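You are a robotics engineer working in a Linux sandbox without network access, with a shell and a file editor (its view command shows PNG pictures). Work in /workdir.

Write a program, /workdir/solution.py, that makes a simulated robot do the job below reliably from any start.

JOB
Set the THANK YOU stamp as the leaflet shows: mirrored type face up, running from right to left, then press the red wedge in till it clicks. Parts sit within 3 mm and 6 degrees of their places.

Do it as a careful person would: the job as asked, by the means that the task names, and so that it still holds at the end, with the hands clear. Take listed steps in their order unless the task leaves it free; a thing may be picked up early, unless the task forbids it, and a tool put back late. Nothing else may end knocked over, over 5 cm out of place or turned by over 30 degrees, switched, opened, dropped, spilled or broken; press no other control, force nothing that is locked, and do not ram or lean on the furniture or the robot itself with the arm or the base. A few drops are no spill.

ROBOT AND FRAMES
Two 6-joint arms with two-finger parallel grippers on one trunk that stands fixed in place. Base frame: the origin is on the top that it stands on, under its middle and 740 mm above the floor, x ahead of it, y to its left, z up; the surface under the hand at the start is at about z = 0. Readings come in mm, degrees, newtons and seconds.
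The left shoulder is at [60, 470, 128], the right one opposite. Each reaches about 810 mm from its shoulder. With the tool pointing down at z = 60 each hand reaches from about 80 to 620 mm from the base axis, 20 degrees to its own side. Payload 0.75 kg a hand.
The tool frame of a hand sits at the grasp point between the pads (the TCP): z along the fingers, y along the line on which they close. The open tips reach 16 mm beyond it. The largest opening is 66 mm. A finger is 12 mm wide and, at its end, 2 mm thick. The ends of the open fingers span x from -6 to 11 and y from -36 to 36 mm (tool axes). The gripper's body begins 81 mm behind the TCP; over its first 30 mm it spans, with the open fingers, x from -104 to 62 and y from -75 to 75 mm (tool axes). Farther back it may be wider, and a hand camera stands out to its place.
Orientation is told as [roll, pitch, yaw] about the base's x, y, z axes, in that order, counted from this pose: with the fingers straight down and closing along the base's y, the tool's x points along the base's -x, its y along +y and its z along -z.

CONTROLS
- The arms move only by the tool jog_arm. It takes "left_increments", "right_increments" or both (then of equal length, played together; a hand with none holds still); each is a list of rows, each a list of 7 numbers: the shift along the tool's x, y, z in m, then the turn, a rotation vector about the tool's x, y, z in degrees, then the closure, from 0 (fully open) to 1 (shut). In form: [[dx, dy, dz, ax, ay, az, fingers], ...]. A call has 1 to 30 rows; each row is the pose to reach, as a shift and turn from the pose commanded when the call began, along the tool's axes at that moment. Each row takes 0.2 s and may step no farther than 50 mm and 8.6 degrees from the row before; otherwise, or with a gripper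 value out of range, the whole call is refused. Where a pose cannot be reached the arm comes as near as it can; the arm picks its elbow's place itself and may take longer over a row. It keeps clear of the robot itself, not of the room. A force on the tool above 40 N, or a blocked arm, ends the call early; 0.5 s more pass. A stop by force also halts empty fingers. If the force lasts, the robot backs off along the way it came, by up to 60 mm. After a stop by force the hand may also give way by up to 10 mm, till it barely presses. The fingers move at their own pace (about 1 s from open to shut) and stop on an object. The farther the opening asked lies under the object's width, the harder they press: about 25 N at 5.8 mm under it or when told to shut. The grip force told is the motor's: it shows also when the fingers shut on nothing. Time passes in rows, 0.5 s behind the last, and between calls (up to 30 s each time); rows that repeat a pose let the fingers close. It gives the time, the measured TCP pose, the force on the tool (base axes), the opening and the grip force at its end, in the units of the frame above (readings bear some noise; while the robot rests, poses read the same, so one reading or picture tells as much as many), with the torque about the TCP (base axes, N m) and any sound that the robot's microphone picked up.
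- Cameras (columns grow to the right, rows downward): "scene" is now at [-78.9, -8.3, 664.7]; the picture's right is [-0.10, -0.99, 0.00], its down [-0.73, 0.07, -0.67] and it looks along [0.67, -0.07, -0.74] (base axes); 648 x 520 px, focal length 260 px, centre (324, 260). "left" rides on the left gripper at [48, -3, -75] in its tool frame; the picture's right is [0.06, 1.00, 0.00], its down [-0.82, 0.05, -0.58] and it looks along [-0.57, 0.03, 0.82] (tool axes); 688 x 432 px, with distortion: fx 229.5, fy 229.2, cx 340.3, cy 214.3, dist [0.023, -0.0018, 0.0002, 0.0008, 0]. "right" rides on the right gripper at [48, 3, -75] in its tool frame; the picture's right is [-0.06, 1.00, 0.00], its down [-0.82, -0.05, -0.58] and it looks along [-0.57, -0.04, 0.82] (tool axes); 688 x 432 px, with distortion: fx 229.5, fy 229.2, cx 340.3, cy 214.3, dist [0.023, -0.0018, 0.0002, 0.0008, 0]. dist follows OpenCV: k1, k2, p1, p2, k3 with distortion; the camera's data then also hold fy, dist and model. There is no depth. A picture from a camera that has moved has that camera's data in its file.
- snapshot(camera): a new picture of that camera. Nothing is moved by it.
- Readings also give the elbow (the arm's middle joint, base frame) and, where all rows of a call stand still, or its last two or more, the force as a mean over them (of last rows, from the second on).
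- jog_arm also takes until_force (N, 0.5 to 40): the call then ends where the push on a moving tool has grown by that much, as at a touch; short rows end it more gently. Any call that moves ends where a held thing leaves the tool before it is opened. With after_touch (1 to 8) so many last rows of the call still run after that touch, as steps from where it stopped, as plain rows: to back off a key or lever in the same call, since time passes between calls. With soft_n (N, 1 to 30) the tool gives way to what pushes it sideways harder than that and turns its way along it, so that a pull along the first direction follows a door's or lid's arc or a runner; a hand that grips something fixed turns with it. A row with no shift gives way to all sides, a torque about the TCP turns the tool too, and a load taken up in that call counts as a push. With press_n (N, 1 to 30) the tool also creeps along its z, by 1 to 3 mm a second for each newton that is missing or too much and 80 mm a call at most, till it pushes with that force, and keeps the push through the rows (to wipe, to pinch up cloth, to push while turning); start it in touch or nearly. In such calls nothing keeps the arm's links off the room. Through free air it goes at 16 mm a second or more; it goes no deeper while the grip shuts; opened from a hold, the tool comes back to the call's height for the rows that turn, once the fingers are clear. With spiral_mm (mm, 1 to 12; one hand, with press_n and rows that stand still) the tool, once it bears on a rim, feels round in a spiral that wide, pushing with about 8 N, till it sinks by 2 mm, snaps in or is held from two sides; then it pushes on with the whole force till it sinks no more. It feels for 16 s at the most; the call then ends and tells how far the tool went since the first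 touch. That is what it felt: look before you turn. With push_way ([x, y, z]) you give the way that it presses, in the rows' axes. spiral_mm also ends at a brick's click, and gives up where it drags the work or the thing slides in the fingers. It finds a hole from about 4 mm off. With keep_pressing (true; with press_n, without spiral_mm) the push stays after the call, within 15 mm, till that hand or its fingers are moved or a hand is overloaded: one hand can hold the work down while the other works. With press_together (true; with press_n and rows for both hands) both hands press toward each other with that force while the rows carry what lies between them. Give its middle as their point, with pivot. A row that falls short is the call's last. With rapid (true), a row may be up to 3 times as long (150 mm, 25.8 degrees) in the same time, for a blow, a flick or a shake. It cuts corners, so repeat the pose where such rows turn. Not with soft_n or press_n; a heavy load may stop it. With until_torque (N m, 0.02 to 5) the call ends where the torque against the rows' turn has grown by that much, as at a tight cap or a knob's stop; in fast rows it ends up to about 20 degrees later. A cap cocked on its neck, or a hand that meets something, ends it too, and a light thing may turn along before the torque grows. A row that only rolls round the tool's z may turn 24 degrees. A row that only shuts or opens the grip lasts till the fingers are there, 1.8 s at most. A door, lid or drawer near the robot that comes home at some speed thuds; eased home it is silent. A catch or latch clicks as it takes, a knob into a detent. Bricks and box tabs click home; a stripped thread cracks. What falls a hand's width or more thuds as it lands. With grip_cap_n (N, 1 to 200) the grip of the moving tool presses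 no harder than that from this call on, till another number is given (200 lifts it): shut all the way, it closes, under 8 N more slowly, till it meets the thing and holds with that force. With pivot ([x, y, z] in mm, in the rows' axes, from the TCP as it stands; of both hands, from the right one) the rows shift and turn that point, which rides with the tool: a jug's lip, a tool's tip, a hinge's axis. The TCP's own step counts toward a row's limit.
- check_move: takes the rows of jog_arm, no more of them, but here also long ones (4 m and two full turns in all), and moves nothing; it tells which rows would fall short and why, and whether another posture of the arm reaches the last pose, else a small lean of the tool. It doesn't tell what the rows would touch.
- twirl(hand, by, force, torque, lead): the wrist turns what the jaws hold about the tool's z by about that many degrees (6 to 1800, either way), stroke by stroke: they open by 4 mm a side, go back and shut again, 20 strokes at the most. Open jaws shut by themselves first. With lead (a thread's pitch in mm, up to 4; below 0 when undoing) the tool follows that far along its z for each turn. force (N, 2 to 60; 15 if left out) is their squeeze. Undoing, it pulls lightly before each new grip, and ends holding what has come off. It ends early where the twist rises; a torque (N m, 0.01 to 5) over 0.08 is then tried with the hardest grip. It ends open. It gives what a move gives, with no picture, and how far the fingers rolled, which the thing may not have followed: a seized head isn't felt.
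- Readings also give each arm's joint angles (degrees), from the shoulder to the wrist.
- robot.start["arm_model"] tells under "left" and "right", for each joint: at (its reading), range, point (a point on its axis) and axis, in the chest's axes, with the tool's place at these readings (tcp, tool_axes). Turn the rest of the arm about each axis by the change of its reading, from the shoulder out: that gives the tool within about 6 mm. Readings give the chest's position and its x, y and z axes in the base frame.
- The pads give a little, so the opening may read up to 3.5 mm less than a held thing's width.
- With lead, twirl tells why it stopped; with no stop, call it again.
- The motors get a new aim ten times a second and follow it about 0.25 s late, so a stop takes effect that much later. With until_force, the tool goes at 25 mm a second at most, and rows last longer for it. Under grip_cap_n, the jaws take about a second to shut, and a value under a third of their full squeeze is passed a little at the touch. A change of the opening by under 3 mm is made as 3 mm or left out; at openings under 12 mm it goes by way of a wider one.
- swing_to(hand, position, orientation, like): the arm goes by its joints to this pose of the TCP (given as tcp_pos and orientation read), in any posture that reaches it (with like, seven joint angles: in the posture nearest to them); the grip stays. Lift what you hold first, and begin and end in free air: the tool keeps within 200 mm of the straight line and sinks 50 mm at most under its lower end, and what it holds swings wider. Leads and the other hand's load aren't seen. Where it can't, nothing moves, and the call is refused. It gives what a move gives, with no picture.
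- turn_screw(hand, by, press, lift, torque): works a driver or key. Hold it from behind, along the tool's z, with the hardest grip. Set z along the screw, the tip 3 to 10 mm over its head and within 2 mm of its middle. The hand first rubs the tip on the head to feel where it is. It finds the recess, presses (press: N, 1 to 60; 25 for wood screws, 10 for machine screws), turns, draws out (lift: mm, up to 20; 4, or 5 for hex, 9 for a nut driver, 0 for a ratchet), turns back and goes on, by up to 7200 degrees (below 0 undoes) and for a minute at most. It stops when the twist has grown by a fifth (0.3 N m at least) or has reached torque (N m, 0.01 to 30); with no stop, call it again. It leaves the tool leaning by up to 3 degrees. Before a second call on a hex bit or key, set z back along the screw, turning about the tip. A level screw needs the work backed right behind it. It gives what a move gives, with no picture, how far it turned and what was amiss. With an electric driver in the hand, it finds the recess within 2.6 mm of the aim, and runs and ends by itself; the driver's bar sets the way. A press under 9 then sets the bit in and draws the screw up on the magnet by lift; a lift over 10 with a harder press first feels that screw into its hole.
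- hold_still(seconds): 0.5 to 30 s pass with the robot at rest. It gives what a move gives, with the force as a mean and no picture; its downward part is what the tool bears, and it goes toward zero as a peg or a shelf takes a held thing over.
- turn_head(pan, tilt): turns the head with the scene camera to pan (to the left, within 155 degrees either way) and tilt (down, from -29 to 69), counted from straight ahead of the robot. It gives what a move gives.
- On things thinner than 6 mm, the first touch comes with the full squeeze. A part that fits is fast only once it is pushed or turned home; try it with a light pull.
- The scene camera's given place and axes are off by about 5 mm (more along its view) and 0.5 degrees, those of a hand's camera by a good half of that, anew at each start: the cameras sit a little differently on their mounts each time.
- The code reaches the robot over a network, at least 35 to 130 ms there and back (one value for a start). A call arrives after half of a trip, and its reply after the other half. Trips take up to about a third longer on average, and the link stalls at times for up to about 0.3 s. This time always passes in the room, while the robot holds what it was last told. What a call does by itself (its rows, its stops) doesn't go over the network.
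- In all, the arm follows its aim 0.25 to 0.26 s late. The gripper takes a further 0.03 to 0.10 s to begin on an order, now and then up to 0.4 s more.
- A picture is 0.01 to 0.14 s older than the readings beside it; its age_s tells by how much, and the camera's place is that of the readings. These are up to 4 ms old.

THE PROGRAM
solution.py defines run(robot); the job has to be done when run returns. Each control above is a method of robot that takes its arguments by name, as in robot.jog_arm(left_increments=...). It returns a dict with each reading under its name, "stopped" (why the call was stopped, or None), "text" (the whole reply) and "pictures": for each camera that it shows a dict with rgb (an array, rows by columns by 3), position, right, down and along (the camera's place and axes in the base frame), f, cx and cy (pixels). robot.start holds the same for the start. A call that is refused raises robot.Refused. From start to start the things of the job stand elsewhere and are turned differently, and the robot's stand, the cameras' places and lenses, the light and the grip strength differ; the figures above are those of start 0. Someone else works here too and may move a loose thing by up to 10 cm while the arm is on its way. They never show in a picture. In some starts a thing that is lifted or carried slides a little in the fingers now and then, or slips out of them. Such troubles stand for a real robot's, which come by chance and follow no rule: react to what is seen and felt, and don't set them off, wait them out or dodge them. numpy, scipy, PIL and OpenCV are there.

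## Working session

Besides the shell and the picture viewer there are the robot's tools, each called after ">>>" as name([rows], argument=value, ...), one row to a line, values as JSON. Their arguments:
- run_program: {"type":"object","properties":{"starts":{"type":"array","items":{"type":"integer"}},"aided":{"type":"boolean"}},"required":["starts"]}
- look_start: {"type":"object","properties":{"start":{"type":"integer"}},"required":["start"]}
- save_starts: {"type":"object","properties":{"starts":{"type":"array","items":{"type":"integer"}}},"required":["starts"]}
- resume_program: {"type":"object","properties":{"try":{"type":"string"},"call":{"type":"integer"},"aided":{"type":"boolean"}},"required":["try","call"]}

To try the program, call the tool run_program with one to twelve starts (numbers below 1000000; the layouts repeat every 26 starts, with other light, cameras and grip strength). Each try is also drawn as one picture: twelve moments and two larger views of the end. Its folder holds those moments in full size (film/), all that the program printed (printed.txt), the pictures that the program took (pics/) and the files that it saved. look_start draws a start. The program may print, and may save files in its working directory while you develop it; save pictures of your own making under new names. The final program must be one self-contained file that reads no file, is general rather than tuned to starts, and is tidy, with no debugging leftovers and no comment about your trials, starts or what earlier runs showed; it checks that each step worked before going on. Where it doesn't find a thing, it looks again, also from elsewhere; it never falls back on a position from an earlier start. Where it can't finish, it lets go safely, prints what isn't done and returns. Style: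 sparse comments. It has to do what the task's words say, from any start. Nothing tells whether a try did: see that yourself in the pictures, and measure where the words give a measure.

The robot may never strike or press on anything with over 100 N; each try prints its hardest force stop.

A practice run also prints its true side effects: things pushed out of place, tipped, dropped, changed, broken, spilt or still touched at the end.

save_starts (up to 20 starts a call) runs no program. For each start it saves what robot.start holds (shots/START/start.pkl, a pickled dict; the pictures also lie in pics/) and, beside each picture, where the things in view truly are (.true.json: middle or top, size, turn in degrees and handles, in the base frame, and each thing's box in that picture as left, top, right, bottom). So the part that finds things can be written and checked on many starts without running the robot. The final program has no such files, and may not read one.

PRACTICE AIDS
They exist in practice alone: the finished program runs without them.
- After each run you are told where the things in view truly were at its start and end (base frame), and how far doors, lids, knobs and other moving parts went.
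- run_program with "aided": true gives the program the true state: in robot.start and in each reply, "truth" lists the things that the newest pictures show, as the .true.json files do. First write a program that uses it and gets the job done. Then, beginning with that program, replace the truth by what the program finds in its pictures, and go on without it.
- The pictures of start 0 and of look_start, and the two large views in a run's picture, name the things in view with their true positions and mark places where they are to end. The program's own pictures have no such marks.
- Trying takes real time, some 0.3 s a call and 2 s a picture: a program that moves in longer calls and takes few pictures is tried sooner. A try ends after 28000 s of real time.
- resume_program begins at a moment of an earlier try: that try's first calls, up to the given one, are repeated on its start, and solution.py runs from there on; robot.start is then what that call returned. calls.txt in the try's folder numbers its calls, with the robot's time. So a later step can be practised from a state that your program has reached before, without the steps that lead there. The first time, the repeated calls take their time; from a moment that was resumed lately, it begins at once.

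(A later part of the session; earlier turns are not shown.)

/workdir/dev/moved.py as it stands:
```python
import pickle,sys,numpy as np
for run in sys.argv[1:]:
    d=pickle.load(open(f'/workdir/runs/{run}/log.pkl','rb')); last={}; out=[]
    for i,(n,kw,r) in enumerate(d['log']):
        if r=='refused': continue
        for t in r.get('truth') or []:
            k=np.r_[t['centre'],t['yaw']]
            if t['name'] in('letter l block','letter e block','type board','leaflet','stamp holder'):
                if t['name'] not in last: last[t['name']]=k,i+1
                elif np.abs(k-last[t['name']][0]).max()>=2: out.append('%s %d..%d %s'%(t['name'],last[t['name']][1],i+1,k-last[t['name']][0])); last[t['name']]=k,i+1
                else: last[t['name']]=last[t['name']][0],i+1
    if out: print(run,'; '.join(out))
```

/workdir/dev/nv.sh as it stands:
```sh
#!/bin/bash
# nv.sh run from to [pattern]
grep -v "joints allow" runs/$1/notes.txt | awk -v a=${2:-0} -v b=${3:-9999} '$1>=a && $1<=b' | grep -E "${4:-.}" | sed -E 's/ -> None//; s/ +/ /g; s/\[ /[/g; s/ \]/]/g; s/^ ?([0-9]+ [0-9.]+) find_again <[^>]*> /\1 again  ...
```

>>> run_program(starts=[174,176,177,178,179,180,181,182,183,184,185,186], aided=true)

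```text
start 174: the program ran to its end; ended at 539 s after 340 calls; force stops 0; side effects: none; picture: runs/033_start174/film.png
truly, at the start (base frame, mm): letter t block middle [148.0, 292.0, 12.0], turned 173.0 degrees; letter h block middle [57.0, -232.0, 12.0], turned 75.0 degrees; letter a block middle [220.0, -379.0, 9.0], turned 34.0 degrees; letter n block middle [176.0, 211.0, 20.0], turned -163.0 degrees; letter k block middle [127.0, -208.0, 20.0], turned -94.0 degrees; heart block middle [293.0, 304.0, 12.0], turned 105.0 degrees; letter y block middle [173.0, 123.0, 20.0], turned 151.0 degrees; letter o block middle [292.0, 217.0, 12.0], turned 93.0 degrees; letter u block middle [200.0, -306.0, 20.0], turned -140.0 degrees; locking wedge middle [116.0, -272.0, 15.0], turned 88.0 degrees; leaflet middle [403.0, -42.0, 133.0], turned -92.0 degrees; stamp holder middle [152.0, -43.0, 19.0], turned -90.0 degrees; type board middle [167.0, -43.0, 8.0], turned -90.0 degrees; letter e block middle [127.0, 170.0, 20.0], turned -95.0 degrees; letter l block middle [207.0, -256.0, 20.0], turned -87.0 degrees
truly, at the end (base frame, mm): letter t block middle [153.0, -127.0, 32.0], turned -90.0 degrees; letter h block middle [153.0, -109.0, 32.0], turned 90.0 degrees; letter a block middle [153.0, -90.0, 32.0], turned -90.0 degrees; letter n block middle [153.0, -71.0, 32.0], turned -90.0 degrees; letter k block middle [152.0, -53.0, 32.0], turned -90.0 degrees; heart block middle [152.0, -33.0, 32.0], turned -90.0 degrees; letter y block middle [153.0, -14.0, 32.0], turned -90.0 degrees; letter o block middle [153.0, 5.0, 32.0], turned 90.0 degrees; letter u block middle [152.0, 25.0, 32.0], turned -90.0 degrees; locking wedge middle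 [152.0, 42.0, 31.0], turned -90.0 degrees; letter l block middle [207.0, -256.0, 20.0], turned -87.0 degrees; letter e block middle [127.0, 170.0, 20.0], turned -95.0 degrees; leaflet middle [403.0, -42.0, 133.0], turned -92.0 degrees; stamp holder middle [152.0, -43.0, 19.0], turned -90.0 degrees; type board middle [167.0, -43.0, 8.0], turned -90.0 degrees
The type is set and the wedge has clicked in.
calls 340 sim 539 real 840 cpu 36 mishaps []

start 176: the program ran to its end; ended at 477 s after 302 calls; force stops 0; side effects: none; picture: runs/033_start176/film.png
truly, at the start (base frame, mm): letter t block middle [370.0, 218.0, 20.0], turned -52.0 degrees; letter h block middle [185.0, -205.0, 20.0], turned 157.0 degrees; letter a block middle [206.0, -269.0, 12.0], turned 151.0 degrees; letter n block middle [362.0, 404.0, 12.0], turned -58.0 degrees; letter k block middle [169.0, -185.0, 20.0], turned 118.0 degrees; heart block middle [239.0, 406.0, 12.0], turned -19.0 degrees; letter y block middle [359.0, 361.0, 12.0], turned 110.0 degrees; letter o block middle [298.0, 371.0, 16.0], turned -151.0 degrees; letter u block middle [366.0, -240.0, 12.0], turned 141.0 degrees; locking wedge middle [216.0, -209.0, 15.0], turned 144.0 degrees; letter l block middle [262.0, -160.0, 20.0], turned -99.0 degrees; stamp holder middle [252.0, 60.0, 19.0], turned -102.0 degrees; type board middle [267.0, 57.0, 8.0], turned -102.0 degrees; letter e block middle [272.0, 274.0, 20.0], turned -107.0 degrees; leaflet middle [530.0, 48.0, 133.0], turned -89.0 degrees
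truly, at the end (base frame, mm): letter t block middle [235.0, -23.0, 32.0], turned -102.0 degrees; letter h block middle [238.0, -5.0, 32.0], turned -102.0 degrees; letter a block middle [242.0, 13.0, 32.0], turned -102.0 degrees; letter n block middle [247.0, 31.0, 32.0], turned -102.0 degrees; letter k block middle [250.0, 49.0, 32.0], turned -102.0 degrees; heart block middle [254.0, 68.0, 32.0], turned -102.0 degrees; letter y block middle [259.0, 87.0, 32.0], turned -102.0 degrees; letter o block middle [262.0, 105.0, 32.0], turned 78.0 degrees; letter u block middle [267.0, 125.0, 32.0], turned -102.0 degrees; locking wedge middle [270.0, 142.0, 31.0], turned -102.0 degrees; letter e block middle [272.0, 274.0, 20.0], turned -107.0 degrees; letter l block middle [262.0, -160.0, 20.0], turned -99.0 degrees; stamp holder middle [252.0, 60.0, 19.0], turned -102.0 degrees; type board middle [267.0, 57.0, 8.0], turned -102.0 degrees
The type is set and the wedge has clicked in.
calls 302 sim 477 real 751 cpu 26 mishaps ['146 take the grip missed']

start 177: the program ran to its end; ended at 414 s after 285 calls; force stops 0; side effects: none; picture: runs/033_start177/film.png
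truly, at the start (base frame, mm): letter t block middle [226.0, 220.0, 20.0], turned -125.0 degrees; letter h block middle [214.0, -164.0, 20.0], turned 15.0 degrees; letter a block middle [232.0, -120.0, 20.0], turned -77.0 degrees; letter n block middle [309.0, 406.0, 12.0], turned 144.0 degrees; letter k block middle [279.0, -251.0, 12.0], turned 31.0 degrees; heart block middle [339.0, 220.0, 12.0], turned -132.0 degrees; letter y block middle [255.0, 396.0, 12.0], turned -128.0 degrees; letter o block middle [341.0, 350.0, 12.0], turned -48.0 degrees; letter u block middle [139.0, -248.0, 12.0], turned 112.0 degrees; locking wedge middle [254.0, -201.0, 15.0], turned 90.0 degrees; letter l block middle [300.0, -143.0, 20.0], turned -75.0 degrees; leaflet middle [472.0, 57.0, 133.0], turned -90.0 degrees; stamp holder middle [202.0, 54.0, 19.0], turned -78.0 degrees; type board middle [217.0, 57.0, 8.0], turned -78.0 degrees; letter e block middle [133.0, 257.0, 20.0], turned -83.0 degrees
truly, at the end (base frame, mm): letter t block middle [220.0, -29.0, 32.0], turned -78.0 degrees; letter h block middle [216.0, -12.0, 32.0], turned 102.0 degrees; letter a block middle [212.0, 7.0, 32.0], turned -78.0 degrees; letter n block middle [208.0, 25.0, 32.0], turned 102.0 degrees; letter k block middle [205.0, 43.0, 32.0], turned -78.0 degrees; heart block middle [201.0, 62.0, 32.0], turned -78.0 degrees; letter y block middle [197.0, 81.0, 32.0], turned -78.0 degrees; letter o block middle [193.0, 100.0, 32.0], turned -78.0 degrees; letter u block middle [189.0, 119.0, 32.0], turned -78.0 degrees; locking wedge middle [185.0, 136.0, 31.0], turned -77.0 degrees; letter e block middle [134.0, 257.0, 20.0], turned -83.0 degrees; letter l block middle [301.0, -143.0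, 20.0], turned -75.0 degrees; stamp holder middle [203.0, 53.0, 19.0], turned -78.0 degrees; type board middle [217.0, 57.0, 8.0], turned -78.0 degrees; leaflet middle [472.0, 57.0, 133.0], turned -90.0 degrees
The type is set and the wedge has clicked in.
calls 285 sim 414 real 664 cpu 20 mishaps []

start 178: the program ran to its end; ended at 437 s after 287 calls; force stops 0; side effects: none; picture: runs/033_start178/film.png
truly, at the start (base frame, mm): letter t block middle [227.0, 111.0, 20.0], turned -98.0 degrees; letter h block middle [141.0, -215.0, 20.0], turned 59.0 degrees; letter a block middle [150.0, -358.0, 12.0], turned 39.0 degrees; letter n block middle [61.0, 145.0, 12.0], turned -2.0 degrees; letter k block middle [61.0, -281.0, 12.0], turned -4.0 degrees; heart block middle [229.0, 290.0, 12.0], turned -14.0 degrees; letter y block middle [116.0, 99.0, 20.0], turned -90.0 degrees; letter o block middle [207.0, 207.0, 20.0], turned -134.0 degrees; letter u block middle [207.0, -208.0, 20.0], turned -85.0 degrees; locking wedge middle [158.0, -295.0, 15.0], turned -176.0 degrees; letter l block middle [207.0, -256.0, 20.0], turned -87.0 degrees
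truly, at the end (base frame, mm): letter t block middle [153.0, -128.0, 32.0], turned -90.0 degrees; letter h block middle [152.0, -110.0, 32.0], turned 90.0 degrees; letter a block middle [152.0, -91.0, 32.0], turned -90.0 degrees; letter n block middle [152.0, -72.0, 32.0], turned -90.0 degrees; letter k block middle [152.0, -54.0, 32.0], turned -90.0 degrees; heart block middle [152.0, -35.0, 32.0], turned -90.0 degrees; letter y block middle [152.0, -15.0, 32.0], turned -90.0 degrees; letter o block middle [152.0, 3.0, 32.0], turned -90.0 degrees; letter u block middle [152.0, 23.0, 32.0], turned -90.0 degrees; locking wedge middle [152.0, 41.0, 31.0], turned -91.0 degrees; letter l block middle [207.0, -256.0, 20.0], turned -86.0 degrees; letter e block middle [127.0, 170.0, 20.0], turned -95.0 degrees; stamp holder middle [152.0, -44.0, 19.0], turned -90.0 degrees; type board middle [167.0, -43.0, 8.0], turned -90.0 degrees; leaflet middle [399.0, 16.0, 133.0], turned -85.0 degrees
The type is set and the wedge has clicked in.
calls 287 sim 437 real 674 cpu 24 mishaps []

start 179: the program ran to its end; ended at 419 s after 282 calls; force stops 0; side effects: none; picture: runs/033_start179/film.png
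truly, at the start (base frame, mm): letter t block middle [285.0, 178.0, 12.0], turned -120.0 degrees; letter h block middle [154.0, -179.0, 20.0], turned 122.0 degrees; letter a block middle [58.0, -260.0, 12.0], turned -176.0 degrees; letter n block middle [166.0, 247.0, 20.0], turned -80.0 degrees; letter k block middle [109.0, -155.0, 20.0], turned 106.0 degrees; heart block middle [241.0, 209.0, 20.0], turned -180.0 degrees; letter y block middle [181.0, 347.0, 12.0], turned -56.0 degrees; letter o block middle [151.0, 178.0, 20.0], turned 57.0 degrees; letter u block middle [184.0, -241.0, 20.0], turned -137.0 degrees; locking wedge middle [112.0, -244.0, 15.0], turned -180.0 degrees; leaflet middle [428.0, 80.0, 133.0], turned -93.0 degrees; letter l block middle [207.0, -206.0, 20.0], turned -87.0 degrees; stamp holder middle [152.0, 7.0, 19.0], turned -90.0 degrees; type board middle [167.0, 7.0, 8.0], turned -90.0 degrees; letter e block middle [127.0, 220.0, 20.0], turned -95.0 degrees
truly, at the end (base frame, mm): letter t block middle [152.0, -77.0, 32.0], turned -90.0 degrees; letter h block middle [152.0, -59.0, 32.0], turned 90.0 degrees; letter a block middle [152.0, -40.0, 32.0], turned -90.0 degrees; letter n block middle [152.0, -22.0, 32.0], turned -90.0 degrees; letter k block middle [152.0, -4.0, 32.0], turned -90.0 degrees; heart block middle [153.0, 16.0, 32.0], turned -90.0 degrees; letter y block middle [153.0, 35.0, 32.0], turned -90.0 degrees; letter o block middle [152.0, 54.0, 32.0], turned 90.0 degrees; letter u block middle [153.0, 74.0, 32.0], turned -90.0 degrees; locking wedge middle [152.0, 92.0, 31.0], turned -90.0 degrees; letter l block middle [207.0, -206.0, 20.0], turned -87.0 degrees; letter e block middle [127.0, 220.0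, 20.0], turned -95.0 degrees; leaflet middle [428.0, 80.0, 133.0], turned -93.0 degrees
The type is set and the wedge has clicked in.
calls 282 sim 419 real 664 cpu 21 mishaps []

start 180: the program ran to its end; ended at 672 s after 377 calls; force stops 0; side effects: none; picture: runs/033_start180/film.png
truly, at the start (base frame, mm): letter t block middle [376.0, 167.0, 20.0], turned -149.0 degrees; letter h block middle [349.0, -316.0, 12.0], turned -118.0 degrees; letter a block middle [304.0, -241.0, 20.0], turned 87.0 degrees; letter n block middle [194.0, 255.0, 10.0], turned 155.0 degrees; letter k block middle [380.0, -315.0, 9.0], turned 63.0 degrees; heart block middle [337.0, 324.0, 12.0], turned -113.0 degrees; letter y block middle [440.0, 231.0, 12.0], turned -98.0 degrees; letter o block middle [407.0, 350.0, 12.0], turned -109.0 degrees; letter u block middle [359.0, -136.0, 20.0], turned -91.0 degrees; locking wedge middle [318.0, -199.0, 15.0], turned 151.0 degrees; stamp holder middle [302.0, 7.0, 19.0], turned -90.0 degrees; type board middle [317.0, 7.0, 8.0], turned -90.0 degrees; letter e block middle [277.0, 220.0, 20.0], turned -95.0 degrees; leaflet middle [571.0, 115.0, 133.0], turned -91.0 degrees; letter l block middle [357.0, -206.0, 20.0], turned -87.0 degrees
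truly, at the end (base frame, mm): letter t block middle [302.0, -78.0, 32.0], turned -90.0 degrees; letter h block middle [302.0, -60.0, 32.0], turned 90.0 degrees; letter a block middle [301.0, -41.0, 32.0], turned -90.0 degrees; letter n block middle [301.0, -22.0, 32.0], turned 90.0 degrees; letter k block middle [301.0, -4.0, 32.0], turned -90.0 degrees; heart block middle [302.0, 16.0, 32.0], turned -90.0 degrees; letter y block middle [302.0, 35.0, 32.0], turned -90.0 degrees; letter o block middle [302.0, 54.0, 32.0], turned -90.0 degrees; letter u block middle [301.0, 73.0, 32.0], turned -90.0 degrees; locking wedge middle [302.0, 91.0, 31.0], turned -90.0 degrees; letter e block middle [277.0, 220.0, 20.0], turned -95.0 degrees; letter l block middle [357.0, -206.0, 20.0], turned -87.0 degrees; stamp holder middle [302.0, 7.0, 19.0], turned -90.0 degrees; type board middle [317.0, 7.0, 8.0], turned -90.0 degrees
The type is set and the wedge has clicked in.
calls 377 sim 672 real 1056 cpu 92 mishaps []

start 181: the program ran to its end; ended at 512 s after 320 calls; force stops 0; side effects: none; picture: runs/033_start181/film.png
truly, at the start (base frame, mm): letter t block middle [405.0, 351.0, 12.0], turned 82.0 degrees; letter h block middle [376.0, -245.0, 20.0], turned 109.0 degrees; letter a block middle [357.0, -322.0, 12.0], turned 67.0 degrees; letter n block middle [245.0, 160.0, 20.0], turned 89.0 degrees; letter k block middle [212.0, -301.0, 12.0], turned 30.0 degrees; heart block middle [380.0, 273.0, 20.0], turned 24.0 degrees; letter y block middle [308.0, 260.0, 20.0], turned 145.0 degrees; letter o block middle [264.0, 354.0, 12.0], turned 78.0 degrees; letter u block middle [207.0, -201.0, 16.0], turned 58.0 degrees; locking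 wedge middle [319.0, -181.0, 15.0], turned 5.0 degrees; letter l block middle [357.0, -206.0, 20.0], turned -87.0 degrees; stamp holder middle [302.0, 7.0, 19.0], turned -90.0 degrees; type board middle [317.0, 7.0, 8.0], turned -90.0 degrees; letter e block middle [277.0, 220.0, 20.0], turned -95.0 degrees; leaflet middle [563.0, -90.0, 133.0], turned -95.0 degrees
truly, at the end (base frame, mm): letter t block middle [303.0, -77.0, 32.0], turned -90.0 degrees; letter h block middle [302.0, -59.0, 32.0], turned 90.0 degrees; letter a block middle [302.0, -40.0, 32.0], turned -90.0 degrees; letter n block middle [302.0, -22.0, 32.0], turned 90.0 degrees; letter k block middle [302.0, -4.0, 32.0], turned -90.0 degrees; heart block middle [302.0, 16.0, 32.0], turned -90.0 degrees; letter y block middle [302.0, 35.0, 32.0], turned -90.0 degrees; letter o block middle [302.0, 54.0, 32.0], turned 90.0 degrees; letter u block middle [301.0, 74.0, 32.0], turned -90.0 degrees; locking wedge middle [302.0, 92.0, 31.0], turned -89.0 degrees; letter e block middle [277.0, 220.0, 20.0], turned -95.0 degrees; letter l block middle [357.0, -206.0, 20.0], turned -87.0 degrees; stamp holder middle [302.0, 7.0, 19.0], turned -90.0 degrees
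The type is set and the wedge has clicked in.
calls 320 sim 512 real 813 cpu 28 mishaps ["256 take the fingers didn't get round the part"]

start 182: the program ran to its end; ended at 553 s after 353 calls; force stops 0; side effects: none; picture: runs/033_start182/film.png
truly, at the start (base frame, mm): letter t block middle [264.0, 289.0, 12.0], turned 19.0 degrees; letter h block middle [351.0, -359.0, 16.0], turned -151.0 degrees; letter a block middle [242.0, -234.0, 20.0], turned -10.0 degrees; letter n block middle [431.0, 141.0, 12.0], turned -61.0 degrees; letter k block middle [256.0, -375.0, 9.0], turned -40.0 degrees; heart block middle [445.0, 196.0, 12.0], turned 73.0 degrees; letter y block middle [259.0, 122.0, 20.0], turned -50.0 degrees; letter o block middle [343.0, 290.0, 12.0], turned 140.0 degrees; letter u block middle [294.0, -270.0, 20.0], turned 86.0 degrees; locking wedge middle [206.0, -279.0, 7.0], turned 173.0 degrees; letter l block middle [357.0, -256.0, 20.0], turned -87.0 degrees; stamp holder middle [302.0, -43.0, 19.0], turned -90.0 degrees; type board middle [317.0, -43.0, 8.0], turned -90.0 degrees; letter e block middle [277.0, 170.0, 20.0], turned -95.0 degrees; leaflet middle [571.0, -59.0, 133.0], turned -88.0 degrees
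truly, at the end (base frame, mm): letter t block middle [301.0, -128.0, 32.0], turned -90.0 degrees; letter h block middle [301.0, -110.0, 32.0], turned -90.0 degrees; letter a block middle [301.0, -91.0, 32.0], turned -90.0 degrees; letter n block middle [301.0, -72.0, 32.0], turned -90.0 degrees; letter k block middle [301.0, -54.0, 32.0], turned -90.0 degrees; heart block middle [301.0, -35.0, 32.0], turned -90.0 degrees; letter y block middle [302.0, -15.0, 32.0], turned -90.0 degrees; letter o block middle [301.0, 3.0, 32.0], turned 90.0 degrees; letter u block middle [301.0, 23.0, 32.0], turned -90.0 degrees; locking wedge middle [301.0, 41.0, 31.0], turned -90.0 degrees; letter l block middle [357.0, -256.0, 20.0], turned -87.0 degrees; letter e block middle [277.0, 170.0, 20.0], turned -95.0 degrees; stamp holder middle [301.0, -44.0, 19.0], turned -90.0 degrees; type board middle [317.0, -43.0, 8.0], turned -90.0 degrees
The type is set and the wedge has clicked in.
calls 353 sim 553 real 851 cpu 30 mishaps []

start 183: the program ran to its end; ended at 465 s after 312 calls; force stops 0; side effects: none; picture: runs/033_start183/film.png
truly, at the start (base frame, mm): letter t block middle [241.0, 272.0, 16.0], turned 165.0 degrees; letter h block middle [190.0, -310.0, 20.0], turned 19.0 degrees; letter a block middle [217.0, -196.0, 20.0], turned -179.0 degrees; letter n block middle [207.0, 163.0, 20.0], turned 32.0 degrees; letter k block middle [241.0, -370.0, 12.0], turned -107.0 degrees; heart block middle [282.0, 242.0, 12.0], turned -65.0 degrees; letter y block middle [291.0, 122.0, 12.0], turned 162.0 degrees; letter o block middle [154.0, 299.0, 12.0], turned -82.0 degrees; letter u block middle [142.0, -254.0, 20.0], turned 125.0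 degrees; locking wedge middle [102.0, -262.0, 15.0], turned 144.0 degrees; leaflet middle [426.0, -9.0, 133.0], turned -92.0 degrees; stamp holder middle [152.0, -43.0, 19.0], turned -90.0 degrees; type board middle [167.0, -43.0, 8.0], turned -90.0 degrees; letter e block middle [127.0, 170.0, 20.0], turned -95.0 degrees; letter l block middle [207.0, -256.0, 20.0], turned -87.0 degrees
truly, at the end (base frame, mm): letter t block middle [153.0, -127.0, 32.0], turned -90.0 degrees; letter h block middle [152.0, -110.0, 32.0], turned 90.0 degrees; letter a block middle [152.0, -91.0, 32.0], turned -90.0 degrees; letter n block middle [153.0, -72.0, 32.0], turned 90.0 degrees; letter k block middle [153.0, -54.0, 32.0], turned -90.0 degrees; heart block middle [152.0, -34.0, 32.0], turned -90.0 degrees; letter y block middle [152.0, -15.0, 32.0], turned -90.0 degrees; letter o block middle [153.0, 4.0, 32.0], turned -90.0 degrees; letter u block middle [152.0, 24.0, 32.0], turned -90.0 degrees; locking wedge middle [152.0, 42.0, 31.0], turned -91.0 degrees; letter l block middle [207.0, -256.0, 20.0], turned -87.0 degrees; letter e block middle [127.0, 170.0, 20.0], turned -95.0 degrees; stamp holder middle [153.0, -43.0, 19.0], turned -90.0 degrees; type board middle [167.0, -43.0, 8.0], turned -90.0 degrees
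The type is set and the wedge has clicked in.
calls 312 sim 465 real 725 cpu 26 mishaps []

start 184: the program ran to its end; ended at 527 s after 339 calls; force stops 0; side effects: none; picture: runs/033_start184/film.png
truly, at the start (base frame, mm): letter t block middle [289.0, 215.0, 20.0], turned -11.0 degrees; letter h block middle [257.0, -273.0, 12.0], turned 180.0 degrees; letter a block middle [163.0, -265.0, 12.0], turned -38.0 degrees; letter n block middle [386.0, 240.0, 12.0], turned -42.0 degrees; letter k block middle [294.0, -209.0, 20.0], turned -36.0 degrees; heart block middle [364.0, 392.0, 12.0], turned -99.0 degrees; letter y block middle [212.0, 382.0, 12.0], turned -7.0 degrees; letter o block middle [156.0, 288.0, 16.0], turned 82.0 degrees; letter u block middle [300.0, -268.0, 12.0], turned -167.0 degrees; locking wedge middle [161.0, -142.0, 7.0], turned -175.0 degrees; stamp holder middle [252.0, 57.0, 19.0], turned -90.0 degrees; type board middle [267.0, 57.0, 8.0], turned -90.0 degrees; letter l block middle [307.0, -156.0, 20.0], turned -87.0 degrees; leaflet middle [530.0, 95.0, 133.0], turned -95.0 degrees; letter e block middle [227.0, 270.0, 20.0], turned -95.0 degrees
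truly, at the end (base frame, mm): letter t block middle [252.0, -27.0, 32.0], turned -90.0 degrees; letter h block middle [252.0, -9.0, 32.0], turned -90.0 degrees; letter a block middle [252.0, 10.0, 32.0], turned -90.0 degrees; letter n block middle [252.0, 28.0, 32.0], turned -90.0 degrees; letter k block middle [252.0, 46.0, 32.0], turned -90.0 degrees; heart block middle [252.0, 66.0, 32.0], turned -90.0 degrees; letter y block middle [252.0, 85.0, 32.0], turned -90.0 degrees; letter o block middle [252.0, 104.0, 32.0], turned -90.0 degrees; letter u block middle [252.0, 124.0, 32.0], turned -90.0 degrees; locking wedge middle [252.0, 142.0, 31.0], turned 90.0 degrees; letter e block middle [227.0, 270.0, 20.0], turned -95.0 degrees; letter l block middle [307.0, -156.0, 20.0], turned -87.0 degrees; stamp holder middle [252.0, 57.0, 19.0], turned -90.0 degrees; type board middle [267.0, 57.0, 8.0], turned -90.0 degrees; leaflet middle [530.0, 95.0, 133.0], turned -95.0 degrees
The type is set and the wedge has clicked in.
calls 339 sim 527 real 827 cpu 38 mishaps []

start 185: the program ran to its end; ended at 541 s after 353 calls; force stops 0; side effects: none; picture: runs/033_start185/film.png
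truly, at the start (base frame, mm): letter t block middle [155.0, 356.0, 12.0], turned -118.0 degrees; letter h block middle [231.0, -241.0, 20.0], turned -114.0 degrees; letter a block middle [48.0, -277.0, 9.0], turned -69.0 degrees; letter n block middle [293.0, 312.0, 12.0], turned 150.0 degrees; letter k block middle [48.0, -234.0, 9.0], turned 36.0 degrees; heart block middle [57.0, 204.0, 16.0], turned 172.0 degrees; letter y block middle [218.0, 280.0, 20.0], turned -139.0 degrees; letter o block middle [278.0, 216.0, 12.0], turned 152.0 degrees; letter u block middle [189.0, -248.0, 20.0], turned 54.0 degrees; locking wedge middle [166.0, -183.0, 15.0], turned 12.0 degrees; leaflet middle [430.0, 127.0, 133.0], turned -87.0 degrees; letter l block middle [207.0, -206.0, 20.0], turned -87.0 degrees; stamp holder middle [152.0, 7.0, 19.0], turned -90.0 degrees; type board middle [167.0, 7.0, 8.0], turned -90.0 degrees; letter e block middle [127.0, 220.0, 20.0], turned -95.0 degrees
truly, at the end (base frame, mm): letter t block middle [152.0, -77.0, 32.0], turned -90.0 degrees; letter h block middle [152.0, -59.0, 32.0], turned -90.0 degrees; letter a block middle [152.0, -40.0, 32.0], turned -90.0 degrees; letter n block middle [152.0, -22.0, 32.0], turned 90.0 degrees; letter k block middle [152.0, -4.0, 32.0], turned -90.0 degrees; heart block middle [152.0, 16.0, 32.0], turned -90.0 degrees; letter y block middle [152.0, 35.0, 32.0], turned -90.0 degrees; letter o block middle [153.0, 54.0, 32.0], turned -90.0 degrees; letter u block middle [153.0, 74.0, 32.0], turned -90.0 degrees; locking wedge middle [152.0, 92.0, 31.0], turned -90.0 degrees; letter l block middle [207.0, -206.0, 20.0], turned -87.0 degrees; letter e block middle [127.0, 220.0, 20.0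], turned -95.0 degrees; leaflet middle [430.0, 127.0, 133.0], turned -87.0 degrees
The type is set and the wedge has clicked in.
calls 353 sim 541 real 855 cpu 32 mishaps []

start 186: the program ran to its end; ended at 600 s after 367 calls; force stops 0; side effects: none; picture: runs/033_start186/film.png
truly, at the start (base frame, mm): letter t block middle [232.0, 229.0, 20.0], turned -178.0 degrees; letter h block middle [190.0, -105.0, 20.0], turned 111.0 degrees; letter a block middle [150.0, -112.0, 20.0], turned -17.0 degrees; letter n block middle [174.0, 389.0, 12.0], turned 126.0 degrees; letter k block middle [215.0, -195.0, 20.0], turned -27.0 degrees; heart block middle [335.0, 214.0, 12.0], turned -61.0 degrees; letter y block middle [324.0, 312.0, 16.0], turned -49.0 degrees; letter o block middle [289.0, 400.0, 12.0], turned -120.0 degrees; letter u block middle [146.0, -209.0, 20.0], turned -134.0 degrees; locking wedge middle [199.0, -268.0, 7.0], turned -110.0 degrees; letter l block middle [257.0, -156.0, 20.0], turned -87.0 degrees; leaflet middle [470.0, 2.0, 133.0], turned -90.0 degrees; letter e block middle [177.0, 270.0, 20.0], turned -95.0 degrees; stamp holder middle [202.0, 57.0, 19.0], turned -90.0 degrees; type board middle [217.0, 57.0, 8.0], turned -90.0 degrees
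truly, at the end (base frame, mm): letter t block middle [201.0, -27.0, 32.0], turned -90.0 degrees; letter h block middle [201.0, -10.0, 32.0], turned 90.0 degrees; letter a block middle [201.0, 9.0, 32.0], turned -90.0 degrees; letter n block middle [201.0, 28.0, 32.0], turned -90.0 degrees; letter k block middle [201.0, 46.0, 32.0], turned -90.0 degrees; heart block middle [201.0, 66.0, 32.0], turned -90.0 degrees; letter y block middle [201.0, 85.0, 32.0], turned -90.0 degrees; letter o block middle [201.0, 104.0, 32.0], turned -90.0 degrees; letter u block middle [201.0, 124.0, 32.0], turned -90.0 degrees; locking wedge middle [201.0, 141.0, 31.0], turned 90.0 degrees; letter e block middle [176.0, 270.0, 20.0], turned -95.0 degrees; letter l block middle [256.0, -156.0, 20.0], turned -87.0 degrees; stamp holder middle [201.0, 57.0, 19.0], turned -90.0 degrees; type board middle [216.0, 57.0, 8.0], turned -90.0 degrees
The type is set and the wedge has clicked in.
calls 367 sim 600 real 928 cpu 41 mishaps ["275 take the fingers didn't get round the part"]
```

```bash
cd /workdir; W=190 dev/nv.sh 033_start176 138 160; echo; W=190 dev/nv.sh 033_start181 248 270; echo; W=190 dev/nv.sh 033_start186 267 290; python dev/moved.py 033_start176 033_start181 033_start186 2>&1 | cut -c1-200 | head -40
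```

```text
139 226.1 plan [-84.3 335.8 12.5] az-6 lean0 False -> <left ('heart', 'left', 0, 0) cost0.8 open36 FINAL [0. 9.5 32.5] az-90 lean0> 
139 226.1 > take <heart [-84.3 335.8 12.5] yaw-6 tilt0 flat m0.95 q0.52 n1 | err [0.3 0.1 -0.] yaw-7 tilt0> <left ('heart', 'left', 0, 0) cost0.8 open36 FINAL [0. 9.5 32.5] az-90 lean0> 131
140 229.6 travel [-81.9 335.6 75.5] az174 lean0 36.0 miss [0.8 0.6 1.1]  F[0.9, -0.8, 2.9] 
141 229.6 again view[-130. 340. 153.] -> <heart [-84.4 335.8 12.5] yaw-6 tilt0 flat m0.98 q0.57 n2 | err [0.2 0.1 -0.] yaw-7 tilt0> 
142 229.6 reaches -> True 
144 232.3 lower [-81.9 335.6 47.5] az174 lean0 1.2 miss [0. -0.4 1.]  F[1.3, -0.1, 2.7] 
145 233.8 go [-81.9 335.5 30.5] az174 lean0 8 miss [0.6 0.2 0.1]  F[1.0, 0.1, 3.5] 
146 235.0 grip 0 0.0 
146 235.0 MISHAP take the grip missed
146 235.0 > recover
147 236.6 > survey heart
150 242.6 travel [-47.2 387.4 117.3] az-150 lean0 66.0 miss [-0.4 0. 0.8]  F[-0.6, 0.4, 3.7] 
151 242.6 look_at [-55.9 380.2 12.5] None -> view[-90. 361. 194.] 
151 242.6 examine [-55.9 380.2 12.5] -> <heart [-54.5 395. 12.5] yaw-7 tilt0 flat m0.98 q0.53 n1 | err [-0.3 0.6 -0.] yaw-7 tilt0> 
151 242.6 plan [-54.5 395. 12.5] az-7 lean0 False -> <left ('heart', 'left', 0, 32) cost0.8 open36 FINAL [0. 9.5 32.5] az-90 lean0> 
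151 242.6 > take <heart [-54.5 395. 12.5] yaw-7 tilt0 flat m0.98 q0.53 n1 | err [-0.3 0.6 -0.] yaw-7 tilt0> <left ('heart', 'left', 0, 32) cost0.8 open36 FINAL [0. 9.5 32.5] az-90 lean0> 131
152 248.6 travel [-60.9 395.7 75.5] az-7 lean0 36.0 miss [0.1 1.9 0.6]  F[0.5, 0.9, 4.0] 
153 248.6 again view[-12. 394. 152.] -> <heart [-54.4 395.1 12.5] yaw-7 tilt0 flat m0.98 q0.51 n2 | err [-0.2 0.8 -0.] yaw-7 tilt0> 
154 248.6 reaches -> True 
156 251.3 lower [-60.9 395.9 47.5] az-7 lean0 1.2 miss [0.5 -0.8 0.1]  F[0.6, -0.4, 3.9] 
157 252.7 go [-60.9 395.9 30.5] az-7 lean0 8 miss [0. 0.1 0.]  F[0.3, 1.1, 4.6] 
158 253.7 grip 0 22.8 
158 253.7 took True 
158 253.7 > set_in_row left [0. 9.5 32.5] az-90 lean0
159 258.9 travel [-0. 20.5 83.5] az-90 lean0 miss [-1.6 0.1 -1.4]  F[-0.7, -0.6, 3.3] 
160 258.9 see_load True [0.1 -0.1 -0. 0.9 1.1 0.2] err [-0.3 -0. 0.2]

248 387.6 again view[4. 22. 169.] -> <U [-0.4 66.9 32.5] yaw-89 tilt0 flat m0.96 q0.72 n1 | err [-0.4 -0.1 0.] yaw-90 tilt0> 
248 387.6 > survey wedge
250 392.1 plan [-44.2 -245.1 15.] az15 lean90 False -> <right ('wedge', 'right', 0, 4) cost14.2 open36 aside [-54. 90. 18.5] az-150 lean0> 
250 392.1 > take <wedge [-44.2 -245.1 15.] yaw15 tilt90 flat m0.00 q0.64 n2 | err [0.8 -1.1 0.] yaw5 tilt90> <right ('wedge', 'right', 0, 4) cost14.2 open36 aside [-54. 90. 18.5] az-150 lean
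251 397.3 travel [-84.2 -248.3 61.] az-175 lean45 36.0 miss [1.3 2.7 1.4]  F[-1.6, 1.4, 2.8] 
252 397.3 again view[-166. -250. 85.] -> <wedge [-44.2 -245.1 15.] yaw-10 tilt90 flat m0.00 q0.62 n3 | err [0.8 -1.1 0.] yaw5 tilt90> 
253 397.3 reaches -> True 
255 400.0 lower [-64.4 -246.8 41.2] az-175 lean45 1.2 miss [-0.5 0.7 -0.5]  F[-1.0, 0.3, 2.7] 
256 401.5 go [-52.5 -245.8 29.2] az-175 lean45 8 miss [-0.4 3.5 2.4]  F[-1.8, -3.8, 2.2] 
256 401.5 MISHAP take the fingers didn't get round the part
256 401.5 > recover
257 403.1 > survey wedge
260 410.1 travel [-42.8 -243. 126.6] az-120 lean0 66.0 miss [-0.7 -1.6 -0.9]  F[1.3, 0.4, 3.0] 
261 410.1 look_at [-47.4 -245.8 20.5] None -> view[-68. -281. 200.] 
263 417.3 travel [-50. -195. 80.4] az90 lean25 66.0 miss [0.2 0.4 -0.7]  F[1.0, 0.8, 2.5] 
264 417.3 look_at [-47.4 -245.8 20.5] -> view[-47. -124. 129.] 
264 417.3 examine [-47.4 -245.8 20.5] -> <wedge [-44.3 -245.1 15.] yaw-45 tilt90 flat m0.00 q0.63 n2 | err [0.7 -1.1 0.] yaw5 tilt90> (1.8s)
264 417.3 plan [-44.3 -245.1 15.] az-45 lean90 False -> <right ('wedge', 'right', 0, 3) cost14.2 open36 aside [-54. 45. 18.5] az-150 lean0> 
264 417.3 > take <wedge [-44.3 -245.1 15.] yaw-45 tilt90 flat m0.00 q0.63 n2 | err [0.7 -1.1 0.] yaw5 tilt90> <right ('wedge', 'right', 0, 3) cost14.2 open36 aside [-54. 45. 18.5] az-150 lea
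265 424.0 travel [-88.4 -248.9 57.4] az-175 lean50 36.0 miss [-1.8 0.9 0.4]  F[-0.9, 0.7, 3.4] 
266 424.0 again view[-175. -253. 73.] -> <wedge [-44.3 -245.2 15.1] yaw-29 tilt90 flat m0.00 q0.61 n3 | err [0.7 -1.2 0.1] yaw5 tilt90> 
267 424.0 reaches -> True 
269 426.8 lower [-67. -247.1 39.4] az-175 lean50 1.2 miss [-0. -0.8 -0.2]  F[-1.0, -0.6, 3.0] 
270 428.2 go [-54. -246. 28.5] az-175 lean50 8 miss [0.6 3.4 0.7]  F[-1.9, -4.5, 1.7] 

267 419.2 go [67.9 -94.6 69.] az120 lean0 miss [0.7 0.7 0.6]  F[-1.0, 0.7, -4.7] 
268 419.2 again view[48. -50. 147.] -> <wedge [65.7 -90.3 15.] yaw108 tilt90 flat m0.00 q0.64 n1 | err [-0.3 -0.3 0.] yaw120 tilt90> 
268 419.2 plan [65.7 -90.3 15.] az108 lean90 False -> <right ('wedge', 'right', 0, 4) cost18.0 open36 aside [-40. -165. 18.5] az-90 lean0> (0.8s)
268 419.2 > take <wedge [65.7 -90.3 15.] yaw108 tilt90 flat m0.00 q0.64 n1 | err [-0.3 -0.3 0.] yaw120 tilt90> <right ('wedge', 'right', 0, 4) cost18.0 open36 aside [-40. -165. 18.5] az-90 l
270 428.5 travel [85.8 -125.1 61.] az-60 lean45 36.0 miss [0.9 -0.4 0.2]  F[0.0, 1.3, 2.5] 
271 428.5 again view[127. -204. 81.] -> <wedge [65.5 -90.3 15.] yaw62 tilt90 flat m0.00 q0.56 n2 | err [-0.5 -0.3 0.] yaw120 tilt90> 
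272 428.5 reaches -> True 
274 431.2 lower [75.2 -108.2 41.2] az-61 lean45 1.2 miss [-0.4 -1. -1.4]  F[-0.1, -1.0, 2.3] 
275 432.6 go [69.4 -97.6 29.2] az-61 lean45 8 miss [2.5 2.4 2.7]  F[-2.0, -3.5, 2.4] 
275 432.6 MISHAP take the fingers didn't get round the part
275 432.6 > recover
276 434.2 > survey wedge
279 444.1 travel [72.4 -93.8 124.7] az180 lean0 66.0 miss [-0.4 -0. -1.8]  F[0.9, 1.7, 3.5] 
280 444.1 look_at [62.3 -89.7 20.5] None -> view[23. -90. 200.] 
282 451.2 travel [103. -108.3 80.4] az-30 lean25 66.0 miss [0.4 -0.3 0.9]  F[0.0, -0.9, 1.9] 
283 451.2 look_at [62.3 -89.7 20.5] -> view[167. -150. 131.] 
283 451.2 examine [62.3 -89.7 20.5] -> <wedge [65.7 -90.3 15.] yaw-158 tilt90 flat m0.00 q0.59 n2 | err [-0.3 -0.3 0.] yaw120 tilt90> (1.9s)
283 451.2 plan [65.7 -90.3 15.] az-158 lean90 False -> <right ('wedge', 'right', 0, 4) cost22.0 open36 aside [-40. -165. 18.5] az-90 lean0> (0.9s)
283 451.2 > take <wedge [65.7 -90.3 15.] yaw-158 tilt90 flat m0.00 q0.59 n2 | err [-0.3 -0.3 0.] yaw120 tilt90> <right ('wedge', 'right', 0, 4) cost22.0 open36 aside [-40. -165. 18.5] az-90 
284 456.5 travel [85.6 -125.1 61.] az-60 lean45 36.0 miss [1.6 -0.5 -0.8]  F[-0.3, -0.4, 3.2] 
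285 456.5 again view[128. -205. 80.] -> <wedge [65.5 -90.2 15.1] yaw160 tilt90 flat m0.00 q0.56 n3 | err [-0.5 -0.2 0.1] yaw120 tilt90> 
286 456.5 reaches -> True 
290 462.5 lower [75.4 -108. 41.2] az-61 lean45 1.2 miss [0.8 1.2 1.1]  F[1.3, 1.1, 2.7] 
```

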